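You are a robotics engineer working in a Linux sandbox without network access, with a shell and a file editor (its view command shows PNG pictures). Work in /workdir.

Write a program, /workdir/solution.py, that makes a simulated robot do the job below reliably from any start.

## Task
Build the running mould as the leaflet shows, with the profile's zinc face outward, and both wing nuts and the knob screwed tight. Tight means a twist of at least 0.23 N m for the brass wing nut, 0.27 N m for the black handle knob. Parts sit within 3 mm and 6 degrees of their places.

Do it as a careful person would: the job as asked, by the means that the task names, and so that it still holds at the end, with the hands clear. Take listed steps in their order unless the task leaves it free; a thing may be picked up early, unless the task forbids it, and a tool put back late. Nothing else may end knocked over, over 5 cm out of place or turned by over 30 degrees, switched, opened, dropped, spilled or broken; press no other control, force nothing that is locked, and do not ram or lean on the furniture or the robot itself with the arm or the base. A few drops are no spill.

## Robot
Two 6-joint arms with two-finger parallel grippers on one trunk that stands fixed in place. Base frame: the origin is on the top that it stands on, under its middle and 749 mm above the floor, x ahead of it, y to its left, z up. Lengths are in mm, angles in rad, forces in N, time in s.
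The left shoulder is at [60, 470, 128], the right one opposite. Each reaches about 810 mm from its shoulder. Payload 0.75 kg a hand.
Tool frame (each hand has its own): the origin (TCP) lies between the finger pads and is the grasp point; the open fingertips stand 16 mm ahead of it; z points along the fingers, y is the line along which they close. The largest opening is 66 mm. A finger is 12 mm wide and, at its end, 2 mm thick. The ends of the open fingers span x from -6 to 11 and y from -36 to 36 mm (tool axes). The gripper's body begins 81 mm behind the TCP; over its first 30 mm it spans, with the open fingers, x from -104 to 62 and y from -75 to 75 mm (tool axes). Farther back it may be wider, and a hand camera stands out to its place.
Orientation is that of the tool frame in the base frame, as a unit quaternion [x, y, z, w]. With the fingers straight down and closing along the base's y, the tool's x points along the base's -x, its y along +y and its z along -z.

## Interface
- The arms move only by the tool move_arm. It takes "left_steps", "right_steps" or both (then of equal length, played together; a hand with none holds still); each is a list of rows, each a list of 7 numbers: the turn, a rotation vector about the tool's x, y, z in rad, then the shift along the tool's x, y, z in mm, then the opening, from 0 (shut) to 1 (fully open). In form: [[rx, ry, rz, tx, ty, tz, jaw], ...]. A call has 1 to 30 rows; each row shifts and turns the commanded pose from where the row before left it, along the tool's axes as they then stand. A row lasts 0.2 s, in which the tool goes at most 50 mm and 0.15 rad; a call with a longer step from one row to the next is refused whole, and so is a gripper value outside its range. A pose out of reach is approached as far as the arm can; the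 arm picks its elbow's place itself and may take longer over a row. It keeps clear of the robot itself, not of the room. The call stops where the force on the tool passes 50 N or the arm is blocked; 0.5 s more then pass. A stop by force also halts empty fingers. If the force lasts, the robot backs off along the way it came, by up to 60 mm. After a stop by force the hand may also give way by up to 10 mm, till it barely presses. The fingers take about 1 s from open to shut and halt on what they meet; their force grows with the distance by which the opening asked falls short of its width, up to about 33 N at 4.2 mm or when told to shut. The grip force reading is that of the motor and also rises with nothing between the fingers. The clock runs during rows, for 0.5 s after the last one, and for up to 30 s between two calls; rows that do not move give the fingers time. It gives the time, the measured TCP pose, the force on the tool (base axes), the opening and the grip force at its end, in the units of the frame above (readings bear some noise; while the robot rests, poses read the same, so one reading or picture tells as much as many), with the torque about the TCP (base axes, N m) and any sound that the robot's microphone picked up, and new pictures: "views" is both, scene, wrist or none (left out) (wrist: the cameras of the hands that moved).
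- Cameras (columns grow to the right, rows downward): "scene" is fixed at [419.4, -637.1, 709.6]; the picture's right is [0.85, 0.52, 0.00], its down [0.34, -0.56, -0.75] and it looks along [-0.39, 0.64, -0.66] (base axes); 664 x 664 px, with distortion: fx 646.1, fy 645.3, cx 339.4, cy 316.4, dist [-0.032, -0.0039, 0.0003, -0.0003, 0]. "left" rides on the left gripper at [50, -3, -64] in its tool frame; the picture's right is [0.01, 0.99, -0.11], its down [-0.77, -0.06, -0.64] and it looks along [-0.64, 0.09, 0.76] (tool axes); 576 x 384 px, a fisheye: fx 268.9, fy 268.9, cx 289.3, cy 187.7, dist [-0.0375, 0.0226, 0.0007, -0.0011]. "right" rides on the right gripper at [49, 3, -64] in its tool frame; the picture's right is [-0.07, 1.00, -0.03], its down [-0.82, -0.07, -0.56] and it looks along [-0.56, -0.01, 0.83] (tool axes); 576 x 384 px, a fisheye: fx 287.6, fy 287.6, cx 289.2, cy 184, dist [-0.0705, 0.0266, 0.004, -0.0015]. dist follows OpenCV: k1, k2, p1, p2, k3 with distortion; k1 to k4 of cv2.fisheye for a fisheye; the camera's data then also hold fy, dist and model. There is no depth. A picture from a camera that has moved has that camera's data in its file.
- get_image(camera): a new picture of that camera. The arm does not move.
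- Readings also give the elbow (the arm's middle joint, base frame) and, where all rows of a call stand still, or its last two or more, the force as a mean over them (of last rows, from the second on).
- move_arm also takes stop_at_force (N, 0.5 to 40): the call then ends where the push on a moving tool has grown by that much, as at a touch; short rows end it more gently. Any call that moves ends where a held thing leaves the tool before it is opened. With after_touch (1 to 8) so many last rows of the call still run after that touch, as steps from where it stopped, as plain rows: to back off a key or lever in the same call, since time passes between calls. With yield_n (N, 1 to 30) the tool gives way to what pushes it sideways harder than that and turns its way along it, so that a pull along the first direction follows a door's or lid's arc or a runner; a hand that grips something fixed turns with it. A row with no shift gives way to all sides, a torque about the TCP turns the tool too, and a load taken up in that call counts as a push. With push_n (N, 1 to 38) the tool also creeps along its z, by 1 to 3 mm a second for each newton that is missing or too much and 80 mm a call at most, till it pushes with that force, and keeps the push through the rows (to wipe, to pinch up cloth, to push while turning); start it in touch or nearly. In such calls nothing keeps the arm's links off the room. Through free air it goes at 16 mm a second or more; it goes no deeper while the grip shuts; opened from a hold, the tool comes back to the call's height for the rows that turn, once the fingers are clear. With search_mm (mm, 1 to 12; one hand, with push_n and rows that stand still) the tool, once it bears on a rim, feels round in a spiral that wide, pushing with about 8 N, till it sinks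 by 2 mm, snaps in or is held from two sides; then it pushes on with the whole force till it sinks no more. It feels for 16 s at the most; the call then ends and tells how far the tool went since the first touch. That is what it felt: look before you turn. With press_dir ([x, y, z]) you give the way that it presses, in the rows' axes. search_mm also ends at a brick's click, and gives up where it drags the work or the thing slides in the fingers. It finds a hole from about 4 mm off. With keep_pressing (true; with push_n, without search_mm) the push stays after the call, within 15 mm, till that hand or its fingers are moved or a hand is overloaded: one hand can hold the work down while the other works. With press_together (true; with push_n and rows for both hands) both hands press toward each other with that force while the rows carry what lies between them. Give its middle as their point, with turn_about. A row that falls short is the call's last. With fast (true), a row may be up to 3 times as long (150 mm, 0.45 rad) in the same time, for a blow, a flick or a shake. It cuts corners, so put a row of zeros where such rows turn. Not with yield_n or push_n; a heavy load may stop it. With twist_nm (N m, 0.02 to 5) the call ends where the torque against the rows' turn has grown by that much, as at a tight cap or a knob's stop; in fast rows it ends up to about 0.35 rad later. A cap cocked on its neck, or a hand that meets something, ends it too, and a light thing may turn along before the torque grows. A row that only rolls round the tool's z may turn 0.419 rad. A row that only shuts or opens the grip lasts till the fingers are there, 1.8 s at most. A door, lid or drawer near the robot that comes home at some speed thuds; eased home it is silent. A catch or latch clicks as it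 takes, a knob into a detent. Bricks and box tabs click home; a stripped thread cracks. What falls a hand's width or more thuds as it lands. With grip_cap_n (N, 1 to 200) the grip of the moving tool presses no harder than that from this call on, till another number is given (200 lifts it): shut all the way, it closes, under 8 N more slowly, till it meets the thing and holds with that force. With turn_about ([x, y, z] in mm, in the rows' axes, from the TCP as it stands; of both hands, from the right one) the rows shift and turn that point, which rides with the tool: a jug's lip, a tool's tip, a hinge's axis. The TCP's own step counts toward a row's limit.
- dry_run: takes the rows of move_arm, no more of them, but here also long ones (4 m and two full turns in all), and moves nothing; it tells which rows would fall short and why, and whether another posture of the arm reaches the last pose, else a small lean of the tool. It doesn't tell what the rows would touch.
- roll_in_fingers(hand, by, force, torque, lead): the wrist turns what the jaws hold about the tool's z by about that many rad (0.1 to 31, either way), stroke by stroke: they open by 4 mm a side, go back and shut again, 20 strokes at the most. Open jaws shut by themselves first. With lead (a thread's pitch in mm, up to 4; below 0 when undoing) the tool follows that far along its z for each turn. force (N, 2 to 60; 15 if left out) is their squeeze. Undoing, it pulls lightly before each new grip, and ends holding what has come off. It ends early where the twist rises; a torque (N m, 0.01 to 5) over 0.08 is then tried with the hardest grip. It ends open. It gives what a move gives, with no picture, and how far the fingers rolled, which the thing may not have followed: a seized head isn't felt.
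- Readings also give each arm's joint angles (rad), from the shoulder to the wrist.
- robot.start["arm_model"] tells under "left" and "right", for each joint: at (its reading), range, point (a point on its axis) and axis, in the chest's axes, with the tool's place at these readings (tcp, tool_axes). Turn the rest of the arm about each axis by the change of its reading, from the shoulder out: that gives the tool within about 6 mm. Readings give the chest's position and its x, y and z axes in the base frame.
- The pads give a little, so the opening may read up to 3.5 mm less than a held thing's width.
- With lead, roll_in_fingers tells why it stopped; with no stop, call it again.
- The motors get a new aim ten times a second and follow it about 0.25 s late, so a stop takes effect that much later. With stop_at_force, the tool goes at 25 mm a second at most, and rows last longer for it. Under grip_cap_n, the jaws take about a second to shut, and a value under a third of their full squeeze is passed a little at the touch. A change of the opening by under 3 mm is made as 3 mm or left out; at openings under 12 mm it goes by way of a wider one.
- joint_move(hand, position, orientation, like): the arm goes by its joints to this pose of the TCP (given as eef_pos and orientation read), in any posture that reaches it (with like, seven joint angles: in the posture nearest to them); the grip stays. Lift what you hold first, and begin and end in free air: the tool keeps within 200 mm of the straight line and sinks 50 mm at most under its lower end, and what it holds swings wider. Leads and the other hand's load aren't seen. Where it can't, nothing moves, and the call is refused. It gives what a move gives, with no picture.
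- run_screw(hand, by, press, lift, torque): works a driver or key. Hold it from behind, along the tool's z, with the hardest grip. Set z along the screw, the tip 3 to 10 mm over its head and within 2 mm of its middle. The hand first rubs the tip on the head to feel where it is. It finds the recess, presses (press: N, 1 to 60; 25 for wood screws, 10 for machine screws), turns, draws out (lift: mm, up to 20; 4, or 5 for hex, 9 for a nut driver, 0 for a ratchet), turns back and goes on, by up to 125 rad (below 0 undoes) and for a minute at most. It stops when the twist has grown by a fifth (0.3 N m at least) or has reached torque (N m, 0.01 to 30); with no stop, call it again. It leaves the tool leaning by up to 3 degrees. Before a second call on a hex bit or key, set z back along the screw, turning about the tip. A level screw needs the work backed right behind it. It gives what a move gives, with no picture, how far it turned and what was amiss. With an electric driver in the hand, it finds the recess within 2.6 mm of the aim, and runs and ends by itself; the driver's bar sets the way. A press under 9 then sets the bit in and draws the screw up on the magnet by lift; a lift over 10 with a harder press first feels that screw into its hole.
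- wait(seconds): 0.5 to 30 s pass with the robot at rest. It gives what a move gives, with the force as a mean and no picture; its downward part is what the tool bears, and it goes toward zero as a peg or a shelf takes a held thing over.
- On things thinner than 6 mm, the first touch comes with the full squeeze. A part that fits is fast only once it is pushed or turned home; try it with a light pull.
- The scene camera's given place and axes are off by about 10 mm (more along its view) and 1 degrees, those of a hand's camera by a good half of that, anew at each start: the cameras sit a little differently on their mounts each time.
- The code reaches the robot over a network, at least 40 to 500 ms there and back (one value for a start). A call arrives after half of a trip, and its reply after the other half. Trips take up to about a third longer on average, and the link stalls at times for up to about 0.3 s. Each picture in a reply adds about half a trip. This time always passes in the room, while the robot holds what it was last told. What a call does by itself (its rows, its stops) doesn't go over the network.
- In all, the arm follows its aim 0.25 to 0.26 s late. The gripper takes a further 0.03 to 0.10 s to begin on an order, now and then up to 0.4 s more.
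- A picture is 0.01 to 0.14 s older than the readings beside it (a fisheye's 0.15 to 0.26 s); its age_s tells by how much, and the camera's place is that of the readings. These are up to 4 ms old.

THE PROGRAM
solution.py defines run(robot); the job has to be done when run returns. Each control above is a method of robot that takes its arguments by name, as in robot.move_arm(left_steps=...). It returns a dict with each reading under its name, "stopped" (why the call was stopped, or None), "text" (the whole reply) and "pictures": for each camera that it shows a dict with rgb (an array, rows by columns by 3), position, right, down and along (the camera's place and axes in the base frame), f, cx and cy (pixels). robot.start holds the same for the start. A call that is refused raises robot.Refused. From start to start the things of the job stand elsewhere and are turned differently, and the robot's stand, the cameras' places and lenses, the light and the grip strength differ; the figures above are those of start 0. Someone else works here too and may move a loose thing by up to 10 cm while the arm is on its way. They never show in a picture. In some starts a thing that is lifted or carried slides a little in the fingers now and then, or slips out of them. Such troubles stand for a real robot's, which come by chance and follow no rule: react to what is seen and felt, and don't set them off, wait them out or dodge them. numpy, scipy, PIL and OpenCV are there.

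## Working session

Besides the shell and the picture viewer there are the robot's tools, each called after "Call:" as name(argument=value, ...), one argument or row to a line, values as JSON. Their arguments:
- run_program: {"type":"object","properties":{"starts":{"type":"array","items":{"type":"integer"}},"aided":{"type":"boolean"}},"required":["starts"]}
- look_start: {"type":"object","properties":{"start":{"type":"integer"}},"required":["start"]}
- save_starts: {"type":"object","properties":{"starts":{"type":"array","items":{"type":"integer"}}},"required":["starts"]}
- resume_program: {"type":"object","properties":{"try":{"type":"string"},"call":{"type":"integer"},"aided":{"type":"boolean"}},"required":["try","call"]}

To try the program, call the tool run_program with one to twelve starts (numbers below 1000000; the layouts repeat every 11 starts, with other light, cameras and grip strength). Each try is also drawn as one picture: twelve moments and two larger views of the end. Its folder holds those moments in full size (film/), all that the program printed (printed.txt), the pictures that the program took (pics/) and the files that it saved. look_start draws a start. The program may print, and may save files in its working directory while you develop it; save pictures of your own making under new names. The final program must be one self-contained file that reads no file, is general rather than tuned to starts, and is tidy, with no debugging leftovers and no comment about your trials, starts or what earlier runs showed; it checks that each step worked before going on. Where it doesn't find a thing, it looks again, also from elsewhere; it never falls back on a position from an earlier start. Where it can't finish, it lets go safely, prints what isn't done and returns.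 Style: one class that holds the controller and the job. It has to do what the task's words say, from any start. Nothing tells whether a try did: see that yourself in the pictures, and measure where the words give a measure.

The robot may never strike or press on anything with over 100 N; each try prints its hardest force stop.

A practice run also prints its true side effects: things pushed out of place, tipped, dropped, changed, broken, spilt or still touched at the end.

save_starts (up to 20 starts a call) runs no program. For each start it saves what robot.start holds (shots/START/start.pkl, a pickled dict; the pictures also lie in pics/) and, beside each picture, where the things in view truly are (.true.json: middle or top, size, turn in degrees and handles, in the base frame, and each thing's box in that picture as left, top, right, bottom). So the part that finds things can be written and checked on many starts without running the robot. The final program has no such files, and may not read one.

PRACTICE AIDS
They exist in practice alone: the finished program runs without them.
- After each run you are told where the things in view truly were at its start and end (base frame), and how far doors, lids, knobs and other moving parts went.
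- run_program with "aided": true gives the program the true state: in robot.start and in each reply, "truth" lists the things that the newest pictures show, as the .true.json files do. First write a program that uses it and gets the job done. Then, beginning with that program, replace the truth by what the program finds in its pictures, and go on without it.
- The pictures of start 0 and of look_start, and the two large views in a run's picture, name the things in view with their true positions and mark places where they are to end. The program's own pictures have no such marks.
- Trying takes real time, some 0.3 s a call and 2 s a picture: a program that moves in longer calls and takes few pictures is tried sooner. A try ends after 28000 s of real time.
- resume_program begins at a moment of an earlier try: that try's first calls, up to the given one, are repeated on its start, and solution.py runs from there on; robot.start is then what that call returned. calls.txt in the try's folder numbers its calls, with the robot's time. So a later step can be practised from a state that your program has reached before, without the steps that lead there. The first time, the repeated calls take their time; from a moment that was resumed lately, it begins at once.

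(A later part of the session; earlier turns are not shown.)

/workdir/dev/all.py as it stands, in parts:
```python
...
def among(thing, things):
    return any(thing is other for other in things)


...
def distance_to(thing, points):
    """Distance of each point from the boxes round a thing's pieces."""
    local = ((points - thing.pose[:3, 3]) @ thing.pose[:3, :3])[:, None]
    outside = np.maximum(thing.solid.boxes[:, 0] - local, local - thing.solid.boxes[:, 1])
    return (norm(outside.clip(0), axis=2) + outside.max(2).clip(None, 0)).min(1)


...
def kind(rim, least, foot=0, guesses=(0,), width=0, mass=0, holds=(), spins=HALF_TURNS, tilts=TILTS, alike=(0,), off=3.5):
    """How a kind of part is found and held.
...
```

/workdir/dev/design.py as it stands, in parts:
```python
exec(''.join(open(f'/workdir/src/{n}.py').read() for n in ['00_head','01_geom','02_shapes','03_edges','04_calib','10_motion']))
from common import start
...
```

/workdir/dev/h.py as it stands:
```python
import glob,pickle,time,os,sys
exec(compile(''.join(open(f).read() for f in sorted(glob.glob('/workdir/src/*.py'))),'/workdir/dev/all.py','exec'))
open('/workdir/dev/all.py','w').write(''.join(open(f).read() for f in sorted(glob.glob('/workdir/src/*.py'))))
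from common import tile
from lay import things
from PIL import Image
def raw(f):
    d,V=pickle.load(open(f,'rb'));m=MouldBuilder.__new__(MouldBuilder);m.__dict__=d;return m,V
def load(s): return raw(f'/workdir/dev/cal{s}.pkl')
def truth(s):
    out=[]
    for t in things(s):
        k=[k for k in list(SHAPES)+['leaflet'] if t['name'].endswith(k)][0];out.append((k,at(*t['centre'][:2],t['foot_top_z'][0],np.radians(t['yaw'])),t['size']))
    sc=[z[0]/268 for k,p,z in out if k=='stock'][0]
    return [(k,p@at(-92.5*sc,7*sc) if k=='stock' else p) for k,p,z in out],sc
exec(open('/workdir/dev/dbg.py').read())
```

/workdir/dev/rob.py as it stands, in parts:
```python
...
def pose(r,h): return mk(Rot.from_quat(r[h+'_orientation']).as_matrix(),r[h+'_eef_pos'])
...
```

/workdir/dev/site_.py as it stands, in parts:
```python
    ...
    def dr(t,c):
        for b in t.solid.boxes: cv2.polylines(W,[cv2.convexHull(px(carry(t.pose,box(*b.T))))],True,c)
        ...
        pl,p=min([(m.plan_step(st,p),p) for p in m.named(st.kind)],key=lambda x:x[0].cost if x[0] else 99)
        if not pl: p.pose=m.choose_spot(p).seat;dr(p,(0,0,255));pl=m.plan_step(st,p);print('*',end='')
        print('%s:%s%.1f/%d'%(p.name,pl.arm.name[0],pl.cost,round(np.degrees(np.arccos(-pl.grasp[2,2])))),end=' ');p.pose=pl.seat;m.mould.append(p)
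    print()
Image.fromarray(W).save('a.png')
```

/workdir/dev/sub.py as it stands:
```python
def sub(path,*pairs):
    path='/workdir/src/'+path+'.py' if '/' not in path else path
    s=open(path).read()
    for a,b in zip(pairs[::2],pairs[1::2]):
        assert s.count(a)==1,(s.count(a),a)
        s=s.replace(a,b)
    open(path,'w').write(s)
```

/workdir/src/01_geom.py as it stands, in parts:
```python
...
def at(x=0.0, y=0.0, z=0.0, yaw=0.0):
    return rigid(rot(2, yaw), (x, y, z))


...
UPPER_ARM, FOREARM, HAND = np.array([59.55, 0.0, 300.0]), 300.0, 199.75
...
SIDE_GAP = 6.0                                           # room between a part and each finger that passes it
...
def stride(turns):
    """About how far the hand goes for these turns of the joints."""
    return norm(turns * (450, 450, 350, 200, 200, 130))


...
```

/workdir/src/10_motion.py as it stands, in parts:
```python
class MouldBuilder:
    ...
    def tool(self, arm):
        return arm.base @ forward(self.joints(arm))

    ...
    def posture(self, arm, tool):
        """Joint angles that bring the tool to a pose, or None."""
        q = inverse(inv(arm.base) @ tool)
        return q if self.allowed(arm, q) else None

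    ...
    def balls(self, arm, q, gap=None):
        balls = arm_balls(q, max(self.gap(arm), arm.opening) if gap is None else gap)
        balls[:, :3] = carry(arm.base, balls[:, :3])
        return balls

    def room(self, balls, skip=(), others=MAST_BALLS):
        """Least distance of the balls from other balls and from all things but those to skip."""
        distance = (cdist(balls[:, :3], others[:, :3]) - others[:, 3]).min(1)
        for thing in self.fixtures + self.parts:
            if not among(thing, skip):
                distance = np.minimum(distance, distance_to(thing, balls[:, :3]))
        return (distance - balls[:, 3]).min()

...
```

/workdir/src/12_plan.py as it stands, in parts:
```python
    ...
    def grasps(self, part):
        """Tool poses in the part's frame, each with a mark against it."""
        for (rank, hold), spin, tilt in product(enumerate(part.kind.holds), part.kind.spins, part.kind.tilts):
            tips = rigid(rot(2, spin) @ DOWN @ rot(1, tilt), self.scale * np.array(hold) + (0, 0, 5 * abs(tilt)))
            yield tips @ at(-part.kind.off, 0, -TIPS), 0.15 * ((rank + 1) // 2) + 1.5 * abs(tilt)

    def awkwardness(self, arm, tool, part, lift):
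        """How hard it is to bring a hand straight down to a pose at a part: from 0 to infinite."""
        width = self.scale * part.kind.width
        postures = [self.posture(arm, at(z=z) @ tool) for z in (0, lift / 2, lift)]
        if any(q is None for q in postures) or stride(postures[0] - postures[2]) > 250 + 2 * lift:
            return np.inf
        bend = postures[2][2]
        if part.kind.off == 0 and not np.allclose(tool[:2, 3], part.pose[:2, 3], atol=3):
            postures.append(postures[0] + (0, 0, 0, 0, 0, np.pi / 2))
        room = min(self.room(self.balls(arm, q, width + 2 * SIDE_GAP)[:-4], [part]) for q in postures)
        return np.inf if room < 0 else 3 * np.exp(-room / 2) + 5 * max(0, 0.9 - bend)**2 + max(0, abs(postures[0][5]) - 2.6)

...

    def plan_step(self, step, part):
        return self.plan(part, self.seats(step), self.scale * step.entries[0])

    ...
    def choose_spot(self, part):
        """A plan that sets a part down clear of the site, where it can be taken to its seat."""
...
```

View /workdir/dev/a.png

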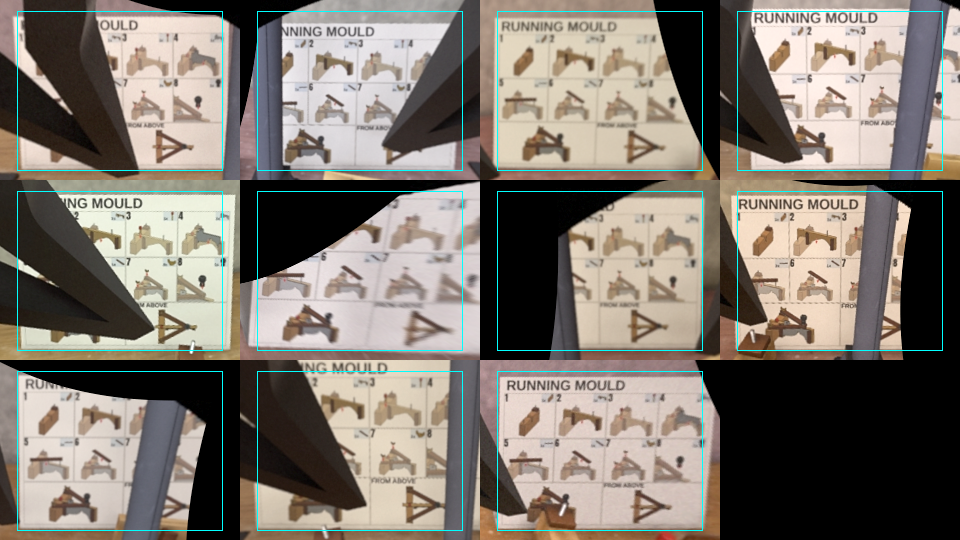

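```bash
cd /workdir && wc -l src/* | tail -12 && python3 - <<'E'
import sys;sys.path.insert(0,'/workdir/dev')
from sub import sub
s=open('/workdir/src/12_plan.py').read()
a=s.index('    def awkwardness');b=s.index('    def plan_step')
s=s[:a]+'''    def awkwardness(self, arm, tool, part, lift, limit):
        """How hard it is to bring a hand straight down to a pose at a part: from 0, and infinite over the limit."""
        if limit < 0 or norm(tool[:3, 3] - HAND * tool[:3, 2] - arm.base[:3, 3]) > 600:
            return np.inf
        low, high = self.posture(arm, at(z=5) @ tool), self.posture(arm, at(z=lift) @ tool)
        if low is None or high is None or stride(low - high) > 250 + 2 * lift:
            return np.inf
        cost = 5 * max(0, 0.9 - high[2])**2 + max(0, abs(low[5]) - 2.6)
        if cost > limit:
            return np.inf
        gap = self.scale * part.kind.width + 2 * SIDE_GAP
        room = self.room(np.vstack([self.balls(arm, q, gap)[:-4] for q in (low, (low + high) / 2, high)]), [part])
        return np.inf if room < 0 else cost + 3 * np.exp(-room / 1.5)

    def plan(self, part, seats, lift):
        """The best way to take a part where it stands and lower it onto one of the seats, or None."""
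        best = Record(cost=99)
        for (grasp, mark), arm in product(sorted(self.grasps(part), key=lambda pair: pair[1]), self.arms):
            mark += self.awkwardness(arm, part.pose @ grasp, part, 60, best.cost - mark - 0.1)
            for seat in seats if mark < best.cost else ():
                cost = mark + self.awkwardness(arm, seat @ grasp, part, lift + 25, best.cost - mark - 0.1)
                if cost < best.cost:
                    best = Record(cost=cost, arm=arm, grasp=grasp, seat=seat)
        return best if best.cost < 99 else None

'''+s[b:]
open('/workdir/src/12_plan.py','w').write(s)
sub('10_motion','''        distance = (cdist(balls[:, :3], others[:, :3]) - others[:, 3]).min(1)
        for thing in self.fixtures + self.parts:
            if not among(thing, skip):
                distance = np.minimum(distance, distance_to(thing, balls[:, :3]))
        return (distance - balls[:, 3]).min()''','''        room = min(60, (cdist(balls[:, :3], others[:, :3]) - others[:, 3] - balls[:, 3:]).min())
        for thing in self.fixtures + self.parts:
            local = (balls[:, :3] - thing.pose[:3, 3]) @ thing.pose[:3, :3]
            near = balls[np.maximum(thing.solid.low - local, local - thing.solid.high).max(1) - balls[:, 3] < room]
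            if len(near) and not among(thing, skip):
                room = min(room, (distance_to(thing, near[:, :3]) - near[:, 3]).min())
        return room''')
sub('/workdir/dev/site_.py',"        if not pl: p.pose=m.choose_spot(p).seat;dr(p,(0,0,255));pl=m.plan_step(st,p);print('*',end='')","""        if not pl:
            try: p.pose=m.choose_spot(p).seat;dr(p,(0,0,255));pl=m.plan_step(st,p);print('*',end='')
            except RuntimeError as e: print(e);break""")
E
cd dev && python3 site_.py
```

```text
   16 src/00_head.py
  166 src/01_geom.py
  156 src/02_shapes.py
  224 src/03_edges.py
  117 src/04_calib.py
   55 src/05_job.py
  159 src/10_motion.py
  172 src/11_sight.py
  145 src/12_plan.py
    7 src/99_run.py
 1217 total
0 2s 25 3.5 [185.  -75.   -9.1  70. ] ['nut'] stock:l0.0/0 pin:r0.1/0 plate:l0.0/0 brace:r0.2/0 brace:r0.0/0 there is no place to set the nut down

1 2s 29 2.4 [ 230.    30.    -5.2 -150. ] ['nut'] stock:l0.0/0 pin:l0.0/0 plate:l0.0/0 brace:r0.2/0 brace:r0.0/0 nut:l0.1/0 there is no place to set the nut down

2 2s 29 2.1 [275.  -75.   -2.3 140. ] [] stock:r0.0/0 pin:r0.0/0 plate:r0.0/0 brace:l0.2/0 brace:l0.2/0 nut:r0.1/0 nut:r0.1/0 knob:r0.0/0 
3 7s 48 2.5 [185.  -30.   -2.3 140. ] [] stock:l0.0/0 pin:l0.1/0 plate:l0.0/0 brace:r0.2/0 brace:r0.0/0 nut:l0.1/0 *nut:r0.1/0 knob:l0.0/0 
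4 2s 29 1.6 [ 170.    30.    -2.1 -110. ] [] stock:r0.0/0 pin:r0.0/0 plate:r0.0/0 brace:l0.2/0 brace:l0.2/0 nut:r0.1/0 nut:r0.2/0 knob:r0.0/0 
5 2s 25 2.4 [ 215.    45.    -3.9 -140. ] [] stock:l0.0/0 pin:l0.0/0 plate:l0.0/0 brace:r0.2/0 brace:r0.0/0 nut:l0.1/0 there is no place to set the nut down

6 2s 26 3.3 [ 155.   -30.    -4.8 -150. ] [] stock:l0.5/10 pin:l0.1/0 plate:l0.5/10 brace:r0.2/0 brace:r0.0/0 nut:l0.1/0 nut:r0.3/0 *knob:r0.0/0 
7 3s 25 3.5 [170.  -30.   -5.3 140. ] [] stock:l0.0/0 pin:l0.0/0 plate:l0.0/0 brace:r0.2/0 brace:r1.0/20 nut:l0.1/0 there is no place to set the nut down

8 6s 39 3.0 [140.  -30.   -4.7 130. ] [] stock:l0.0/0 pin:l0.1/0 plate:l0.0/0 brace:r0.2/0 brace:r0.6/10 nut:l0.1/0 there is no place to set the nut down

9 2s 32 2.7 [170.  -45.   -0.9 110. ] [] stock:l0.0/0 pin:l0.2/0 plate:l0.2/0 brace:r0.2/0 brace:r0.0/0 nut:l0.1/0 there is no place to set the nut down

10 2s 39 1.5 [170.   60.   -0.7 -70. ] [] stock:r0.0/0 pin:l0.1/0 plate:r0.0/0 brace:l0.2/0 brace:l0.0/0 nut:r0.1/0 nut:l0.3/0 knob:r0.0/0 
```

View /workdir/dev/a.png

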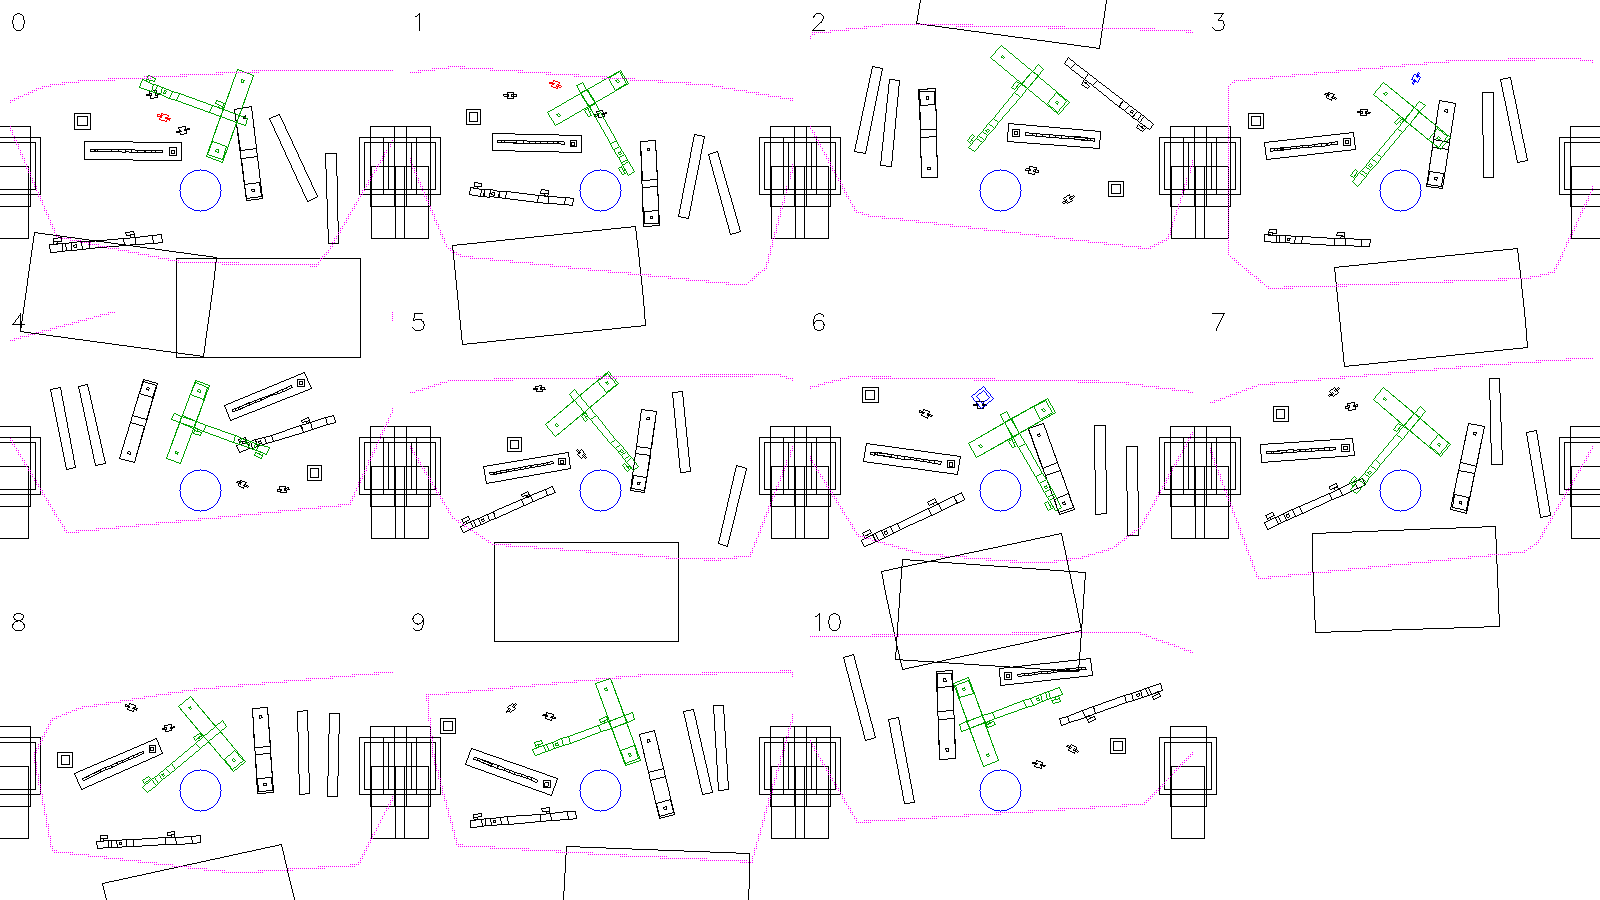

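```bash
cd /workdir && ls src dev && wc -l src/*.py
```

```text
dev:
B_004_start10.pkl
B_004_start2.pkl
J_004_start10.pkl
J_004_start2.pkl
__pycache__
a.png
all.py
b.png
ba.py
ba_004_start10.pkl
ba_004_start2.pkl
c.png
c2.py
c_004_start10.pkl
c_004_start2.pkl
cal.py
cal0.pkl
cal1.pkl
cal10.pkl
cal2.pkl
cal3.pkl
cal4.pkl
cal5.pkl
cal6.pkl
cal7.pkl
cal8.pkl
cal9.pkl
common.py
ctl.py
ctl2.py
ctl3.py
dbg.py
design.py
det.py
dims.py
dims2.py
found0.pkl
found1.pkl
found10.pkl
found2.pkl
found3.pkl
found4.pkl
found5.pkl
found6.pkl
found7.pkl
found8.pkl
found9.pkl
h.py
kin.py
lay.py
leaf.py
mast.py
mos.py
ortho.py
pba.py
pba_004_start10.pkl
pba_004_start2.pkl
rob.py
sc0.png
sc1.png
sc2.png
site_.py
sub.py

src:
00_head.py
01_geom.py
02_shapes.py
03_edges.py
04_calib.py
05_job.py
10_motion.py
11_sight.py
12_plan.py
99_run.py
   16 src/00_head.py
  166 src/01_geom.py
  156 src/02_shapes.py
  224 src/03_edges.py
  117 src/04_calib.py
   55 src/05_job.py
  161 src/10_motion.py
  172 src/11_sight.py
  146 src/12_plan.py
    7 src/99_run.py
 1220 total
```

```bash
cd /workdir && cat src/00_head.py src/01_geom.py src/02_shapes.py
```

```text
"""Builds the plasterer's running mould.

The hand cameras first calibrate both arms on the grain of the bench. Every part is then found
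and followed by fitting the edges of its shape to the pictures, on the bench and in the fingers.
Lengths are in mm, angles in rad, and poses are 4 x 4 matrices in the base frame.
"""
from itertools import islice, product
from types import SimpleNamespace as Record

import cv2
import numpy as np
from numpy.linalg import inv, norm
from scipy.spatial import ConvexHull
from scipy.spatial.distance import cdist
from scipy.spatial.transform import Rotation

# ---------------------------------------------------------------- poses


def rot(axis, angle):
    """Rotation matrix about axis 0, 1 or 2."""
    c, s = np.cos(angle), np.sin(angle)
    i, j = (axis + 1) % 3, (axis + 2) % 3
    R = np.eye(3)
    R[i, i], R[i, j], R[j, i], R[j, j] = c, -s, s, c
    return R


def rigid(R, p):
    T = np.eye(4)
    T[:3, :3], T[:3, 3] = R, p
    return T


def at(x=0.0, y=0.0, z=0.0, yaw=0.0):
    return rigid(rot(2, yaw), (x, y, z))


def carry(T, points):
    return np.asarray(points, float) @ T[:3, :3].T + T[:3, 3]


def nudge(T, step):
    """T shifted by step[:3] and turned about its own origin by step[3:]."""
    return rigid(Rotation.from_rotvec(step[3:]).as_matrix() @ T[:3, :3], T[:3, 3] + step[:3])


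def differ(A, B):
    """The step that nudges B to A."""
    return np.r_[A[:3, 3] - B[:3, 3], Rotation.from_matrix(A[:3, :3] @ B[:3, :3].T).as_rotvec()]


def unit(v):
    return v / (norm(v, axis=-1, keepdims=True) + 1e-12)


def yaw_of(T):
    return np.arctan2(T[1, 0], T[0, 0])


def wrap(angle):
    return (angle + np.pi) % (2 * np.pi) - np.pi


# ---------------------------------------------------------------- cameras


def project(lens, points):
    """Pixels, in a hand's fisheye, of points that are given in its frame."""
    x, y, z = points[..., 0], points[..., 1], points[..., 2]
    k = [float(c) for c in lens["dist"]]
    r = np.hypot(x, y) + 1e-6
    t = np.arctan2(r, z)
    s = t * t
    gain = np.where(t < 1.35, t * (1 + s * (k[0] + s * (k[1] + s * (k[2] + s * k[3])))), 9) / r
    return np.stack([lens["cx"] + lens["f"] * gain * x, lens["cy"] + lens["fy"] * gain * y], -1)


def pixels_of(view, points):
    return project(view.lens, (points - view.T[:3, 3].astype(points.dtype)) @ view.T[:3, :3].astype(points.dtype))


def camera_pose(lens):
    u, _, v = np.linalg.svd(np.array([lens["right"], lens["down"], lens["along"]]).T)
    return rigid(u @ v, lens["position"])


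def sample(image, pixels):
    """Bilinear samples at a two-dimensional array of pixels; zero outside the picture."""
    return cv2.remap(image, pixels.astype(np.float32), None, cv2.INTER_LINEAR)


def blur(image, sigma):
    return cv2.GaussianBlur(image, (0, 0), sigma)


def level_grid(low, high, z, step):
    """Points of a level rectangle; x runs along the columns."""
    x, y = np.meshgrid(np.arange(low[0], high[0], step), np.arange(low[1], high[1], step))
    return np.dstack([x, y, np.full(x.shape, z)]).astype(np.float32)


# ---------------------------------------------------------------- an arm, in its shoulder's frame

UPPER_ARM, FOREARM, HAND = np.array([59.55, 0.0, 300.0]), 300.0, 199.75
LOW = np.array([-3.0, -1.75, 0.4, -2.2, 0.3, -3.0])
HIGH = np.array([3.0, 1.18, 3.0, 2.2, 2.15, 3.0])
SAG = np.array([0, 2.2, 3.0, 12.0, 12.0, 0]) / 1000      # rad per N m
SLACK = np.array([16, 28, 0, 20, 0, 20]) / 1000          # a turn that gets a joint past its friction
PARKED = np.array([0, -0.4, 1.6, 0, 1.8, 0])
OPEN, MARGIN = 66.0, 18.0                                # the jaws' widest opening; room to keep on the way
SIDE_GAP = 6.0                                           # room between a part and each finger that passes it
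DOWN = rot(1, np.pi)
TIPS, PADS = 15.5, at(3.5, 0, 8)                         # the fingertips and the pads' middle, in the tool's frame


def skeleton(q):
    """Tool pose, a point on each joint's axis, and the axes, at the joint angles q."""
    waist = rot(2, q[0])
    elbow = waist @ rot(1, q[1]) @ UPPER_ARM
    fore = waist @ rot(1, q[1] + q[2]) @ rot(2, q[3])
    wrist = elbow + FOREARM * fore[:, 2]
    tool = fore @ rot(1, q[4]) @ rot(2, q[5])
    points = np.array([0 * elbow, 0 * elbow, elbow, wrist, wrist, wrist])
    axes = np.array([waist[:, 2], waist[:, 1], waist[:, 1], fore[:, 2], fore[:, 1], tool[:, 2]])
    return rigid(tool, wrist + HAND * tool[:, 2]), points, axes


def forward(q):
    return skeleton(q)[0]


def inverse(T):
    """Elbow-up joint angles of a tool pose; the arm is stretched toward one out of reach."""
    wrist = T[:3, 3] - HAND * T[:3, 2]
    upper, crook = norm(UPPER_ARM), np.arctan2(UPPER_ARM[0], UPPER_ARM[2])
    bend = np.arccos(np.clip((wrist @ wrist - upper**2 - FOREARM**2) / (2 * upper * FOREARM), -1, 1))
    waist = np.arctan2(wrist[1], wrist[0])
    lean = np.arctan2(norm(wrist[:2]), wrist[2])
    lean -= np.arctan2(FOREARM * np.sin(bend), upper + FOREARM * np.cos(bend))
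    M = (rot(2, waist) @ rot(1, lean + bend)).T @ T[:3, :3]
    return np.array([waist, lean - crook, bend + crook, np.arctan2(M[1, 2], M[0, 2]),
                     np.arccos(np.clip(M[2, 2], -1, 1)), np.arctan2(M[2, 1], -M[2, 0])])


def stride(turns):
    """About how far the hand goes for these turns of the joints."""
    return norm(turns * (450, 450, 350, 200, 200, 130))


def weight_torque(q, load=0.0):
    """Torque (N m) on each joint from the arm's weight and a load (kg) in the fingers."""
    T, points, axes = skeleton(q)
    masses = ((2, 0.8, 0.6 * points[2]), (3, 0.75, 0.45 * points[2] + 0.55 * points[3]),
              (6, 0.9, carry(T, (-10, 0, -120))), (6, load, T[:3, 3]))
    torque = np.zeros(6)
    for n, mass, centre in masses:
        lever = centre - points[:n]
        torque[:n] += 9.81e-3 * mass * (lever[:, 0] * axes[:n, 1] - lever[:, 1] * axes[:n, 0])
    return torque


# Balls (x, y, z, radius) that cover a shut finger and the rest of the hand, in the tool's frame, and the mast.
FINGER_BALLS = np.array([(0.5, 1.5, 13, 2.7), (6.5, 1.5, 13, 2.7), (0, 3, 5, 4), (8, 3, 5, 4), (0, 5, -7, 6),
                         (10, 5, -7, 6), (1, 8, -22, 9), (12, 8, -22, 9), (7, 14, -44, 21), (7, 18, -64, 26),
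                         (0, 20, -100, 28)])
PALM_BALLS = np.array([(0, 50, -105, 28), (0, -50, -105, 28), (54, 0, -70, 20), (42, 0, -98, 22), (0, 0, -115, 38),
                       (-55, 0, -125, 25), (-88, 0, -112, 35), (0, 0, -160, 40), (0, 0, -200, 48)], float)
MAST_BALLS = np.array([(0, 0, z, 52) for z in (0, 25, 50)] + [(-0.28 * (z - 60), 0, z, 32) for z in range(90, 700, 30)])


def arm_balls(q, gap):
    """Balls that cover the hand and, as the last ten, the forearm and the upper arm."""
    T, (_, _, elbow, wrist, _, _), _ = skeleton(q)
    finger = FINGER_BALLS + (0, gap / 2, 0, 0)
    hand = np.vstack([finger, finger * (1, -1, 1, 1), PALM_BALLS])
    hand[:, :3] = carry(T, hand[:, :3])
    share = np.arange(6)[:, None] / 6
    links = np.vstack([elbow + share * (wrist - elbow), (1 - share[1:5]) * elbow])
    return np.vstack([hand, np.hstack([links, np.full((10, 1), 44)])])


# ---------------------------------------------------------------- shapes


def box(xs, ys, zs):
    return np.array(list(product(xs, ys, zs)), float)


def prism(outline, half):
    """An outline in x and z, drawn out along y."""
    return np.array([(x, y, z) for x, z in outline for y in (-half, half)], float)


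def turned(profile, x=0.0, y=0.0):
    """A profile of (radius, z), turned about an upright axis."""
    angles = np.arange(24) * np.pi / 12
    return np.array([(x + r * np.cos(a), y + r * np.sin(a), z) for r, z in profile for a in angles])


def stud(x, y, foot, top):
    return turned([(3, foot), (3, top - 1.5), (2, top)], x, y)


def shape(pieces, holes=(), spacing=3.0):
    """A solid made of convex pieces, with sample points along its edges and its holes' rims."""
    hulls = [ConvexHull(piece) for piece in pieces]
    planes = [np.unique(hull.equations.round(4), axis=0) for hull in hulls]
    rows = []
    for hull in hulls:
        for face, k in product(range(len(hull.simplices)), range(3)):
            other = hull.neighbors[face, k]
            one, two = hull.equations[face, :3], hull.equations[other, :3]
            if face < other and one @ two < 0.9995:
                a, b = hull.points[np.delete(hull.simplices[face], k)]
                count = max(1, round(norm(b - a) / spacing))
                rows += [(a + (b - a) * (i + 0.5) / count, unit(b - a), one, two) for i in range(count)]
    rows = np.array(rows)
    rounded = (rows[:, 2] * rows[:, 3]).sum(1) > 0.9
    angles = (np.arange(24)[:, None, None] + 0.5) * np.pi / 12
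    probes = rows[:, 0] + 0.2 * (np.cos(angles) * rows[:, 2] + np.sin(angles) * np.cross(rows[:, 1], rows[:, 2]))
    buried = np.any([(probes @ p[:, :3].T + p[:, 3] < 0).all(2) for p in planes], 0).sum(0)
    real = (buried < 24) & (rounded | (buried != 12))
    rows, rounded = list(rows[real]), list(rounded[real])
    for centre, radius, normal in holes:
        side = np.roll(normal, 1)
        for a in angles.ravel():
            spoke = np.cos(a) * side + np.sin(a) * np.cross(normal, side)
            rows.append((centre + radius * spoke, np.cross(normal, spoke), normal, normal))
            rounded.append(False)
    rows, corners = np.array(rows, float), np.vstack(pieces)
    spots = rows[np.unique(rows[:, 0] // (4 * spacing), axis=0, return_index=True)[1], 0]
    return Record(pieces=pieces, planes=planes, points=rows[:, 0], tangents=rows[:, 1], normals=rows[:, 2:],
                  rounded=np.array(rounded), spots=spots, low=corners.min(0), high=corners.max(0),
                  boxes=np.array([(piece.min(0), piece.max(0)) for piece in pieces]))


def resized(solid, scale):
    lengths = {key: scale * getattr(solid, key) for key in ("points", "spots", "low", "high", "boxes")}
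    return Record(**{**vars(solid), **lengths, "planes": [planes * (1, 1, 1, scale) for planes in solid.planes]})


def middle(thing):
    return carry(thing.pose, (thing.solid.low + thing.solid.high) / 2)


def among(thing, things):
    return any(thing is other for other in things)


def cloud(solid, pose):
    """Small balls along a solid's edges."""
    return np.hstack([carry(pose, solid.spots), np.ones((len(solid.spots), 1))])


def distance_to(thing, points):
    """Distance of each point from the boxes round a thing's pieces."""
    local = ((points - thing.pose[:3, 3]) @ thing.pose[:3, :3])[:, None]
    outside = np.maximum(thing.solid.boxes[:, 0] - local, local - thing.solid.boxes[:, 1])
    return (norm(outside.clip(0), axis=2) + outside.max(2).clip(None, 0)).min(1)


def blocked(solid, points, eye, margin):
    """Which lines of sight from the points to the eye pass through the solid (all in its frame)."""
    ray = eye - points + 1e-9
    a, b = (solid.low - margin - points) / ray, (solid.high + margin - points) / ray
    near = np.flatnonzero(np.minimum(a, b).max(1).clip(0) < np.maximum(a, b).min(1).clip(None, 1))
    hit = np.zeros(len(points), bool)
    for planes in solid.planes if len(near) else ():
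        start = points[near] @ planes[:, :3].T + planes[:, 3] - margin
        rate = ray[near] @ planes[:, :3].T + 1e-12
        cross = -start / rate
        hit[near] |= np.where(rate < 0, cross, 0).max(1).clip(0) < np.where(rate > 0, cross, 1).min(1).clip(None, 1)
    return hit


TOP, LAP, BRACE = 85.0, 45.0, 12.0    # top of slipper and stock, floor of their joint, a brace's thickness
STUD_X, STUD_Y, HOLES = 165.0, 88.0, 93.5
UP = np.array([0.0, 0.0, 1.0])


def slipper_shape():
    half = prism([(9.7, LAP), (110, LAP), (110, TOP - 6), (104, TOP), (11.8, TOP), (9.7, TOP - 4)], 20)[:, (1, 0, 2)]
    return shape([box((-20, 20), (-110, 110), (0, LAP)), half, half * (1, -1, 1),
                  box((-18, 18), (70.5, 104), (TOP, TOP + BRACE)),
                  stud(0, -STUD_Y, TOP, 108), stud(0, STUD_Y, TOP + BRACE, 120)])


def stock_shape():
    spans = [(-42, 0, -21, 0), (-21, LAP, 21, LAP), (21, 0, 48, 0), (48, 21, 131, 59), (131, 59, 149, 59),
             (149, 59, 174, 39), (174, 39, 188, 10), (188, 10, 196, 0.1), (196, 0, 226, 0)]
    board = [prism([(a, u), (b, v), (b, TOP), (a, TOP)], 9) for a, u, b, v in spans]
    lips = [np.vstack([box(xs, (-23, -15), (0, 75)), box(xs, (-23, -17.7), (80,))]) for xs in ((23.5, 42.5), (197, 216))]
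    spacers = [box(xs, (-15, -9), (0, 80)) for xs in ((23.5, 32), (207.5, 216))]
    return shape(board + lips + spacers + [stud(STUD_X, 0, TOP, 121)], [((0, 0, TOP), 4, UP)])


def plate_shape():
    spans = [(-85.5, 0, -75, 0), (-75, 12, -20, 19), (-20, 19, -3, 25), (-3, 25, 11.5, 42), (11.5, 50, 26, 50),
             (26, 42, 44, 37), (44, 37, 59, 23), (59, 23, 70, 4), (70, 0, 85.5, 0)]
    sheet = [prism([(a, u), (b, v), (b, 80), (a, 80)], 2.5) for a, u, b, v in spans]
    return shape(sheet + [box((-68, -36), (-2.5, 2.5), (80, 107))],
                 [((-52, 2.5 * side, 97.5), 3.5, np.array([0.0, side, 0.0])) for side in (-1, 1)])


def nut_shape():
    wing = prism([(4.5, 0.5), (8, 0.5), (15.8, 9), (15.8, 19), (11, 19), (4.5, 9)], 2)
    return shape([turned([(8, 0), (8, 9)]), wing, wing * (-1, 1, 1)], [((0, 0, 9), 2.8, UP)], 1.2)


def knob_shape():
    ball = [(19 * np.sin(a), 38 + 17.2 * np.cos(a)) for a in (np.arange(12) + 0.5) * np.pi / 12]
    return shape([turned(ball), turned([(11, 0), (11, 22)])], spacing=2.0)


def finger_shape(side):
    blade = [(x, y, 15.5) for x in (-2, 9) for y in (0, 2.5)]
    blade += [(-10.5, 0, -42), (25.5, 0, -42), (-10.5, 21, -42), (23, 21, -42)]
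    knuckle = blade[4:] + [(-13, 0, -75), (31, 0, -55), (-13, 32, -75), (24, 32, -46), (27, 32, -62), (-13, 32, -46)]
    return shape([np.array(piece, float) * (1, side, 1) for piece in (blade, knuckle)])


SHAPES = {
    "slipper": slipper_shape(),
    "stock": stock_shape(),
    "plate": plate_shape(),
    "pin": shape([turned([(2.2, 0), (3.85, 4), (3.85, 58)]), turned([(8.85, 58), (8.85, 73.7)])], spacing=2.0),
    "brace": shape([box((-107.5, 107.5), (-13, 13), (0, BRACE))], [((x, 0, BRACE), 3.75, UP) for x in (-HOLES, HOLES)]),
    "nut": nut_shape(),
    "knob": knob_shape(),
    "block": shape([box((-115, 115), (-22, 22), (0, 24))]),
}
ARM_BASE = shape([box((-100, 100), (-45, 45), (-128, -120)), box((-72, 72), (-72, 72), (-128, -120)),
                  box((-58, 58), (-58, 58), (-128, 35)), box((-182, 0), (-42, 42), (-128, -50))], spacing=50)
LEAFLET, LEAFLET_LEAN = shape([box((-230, 230), (0, 80), (0, 325))], spacing=50), rigid(rot(0, -0.6), (0, 0, 0))
FINGERS = {side: finger_shape(side) for side in (-1, 1)}
```

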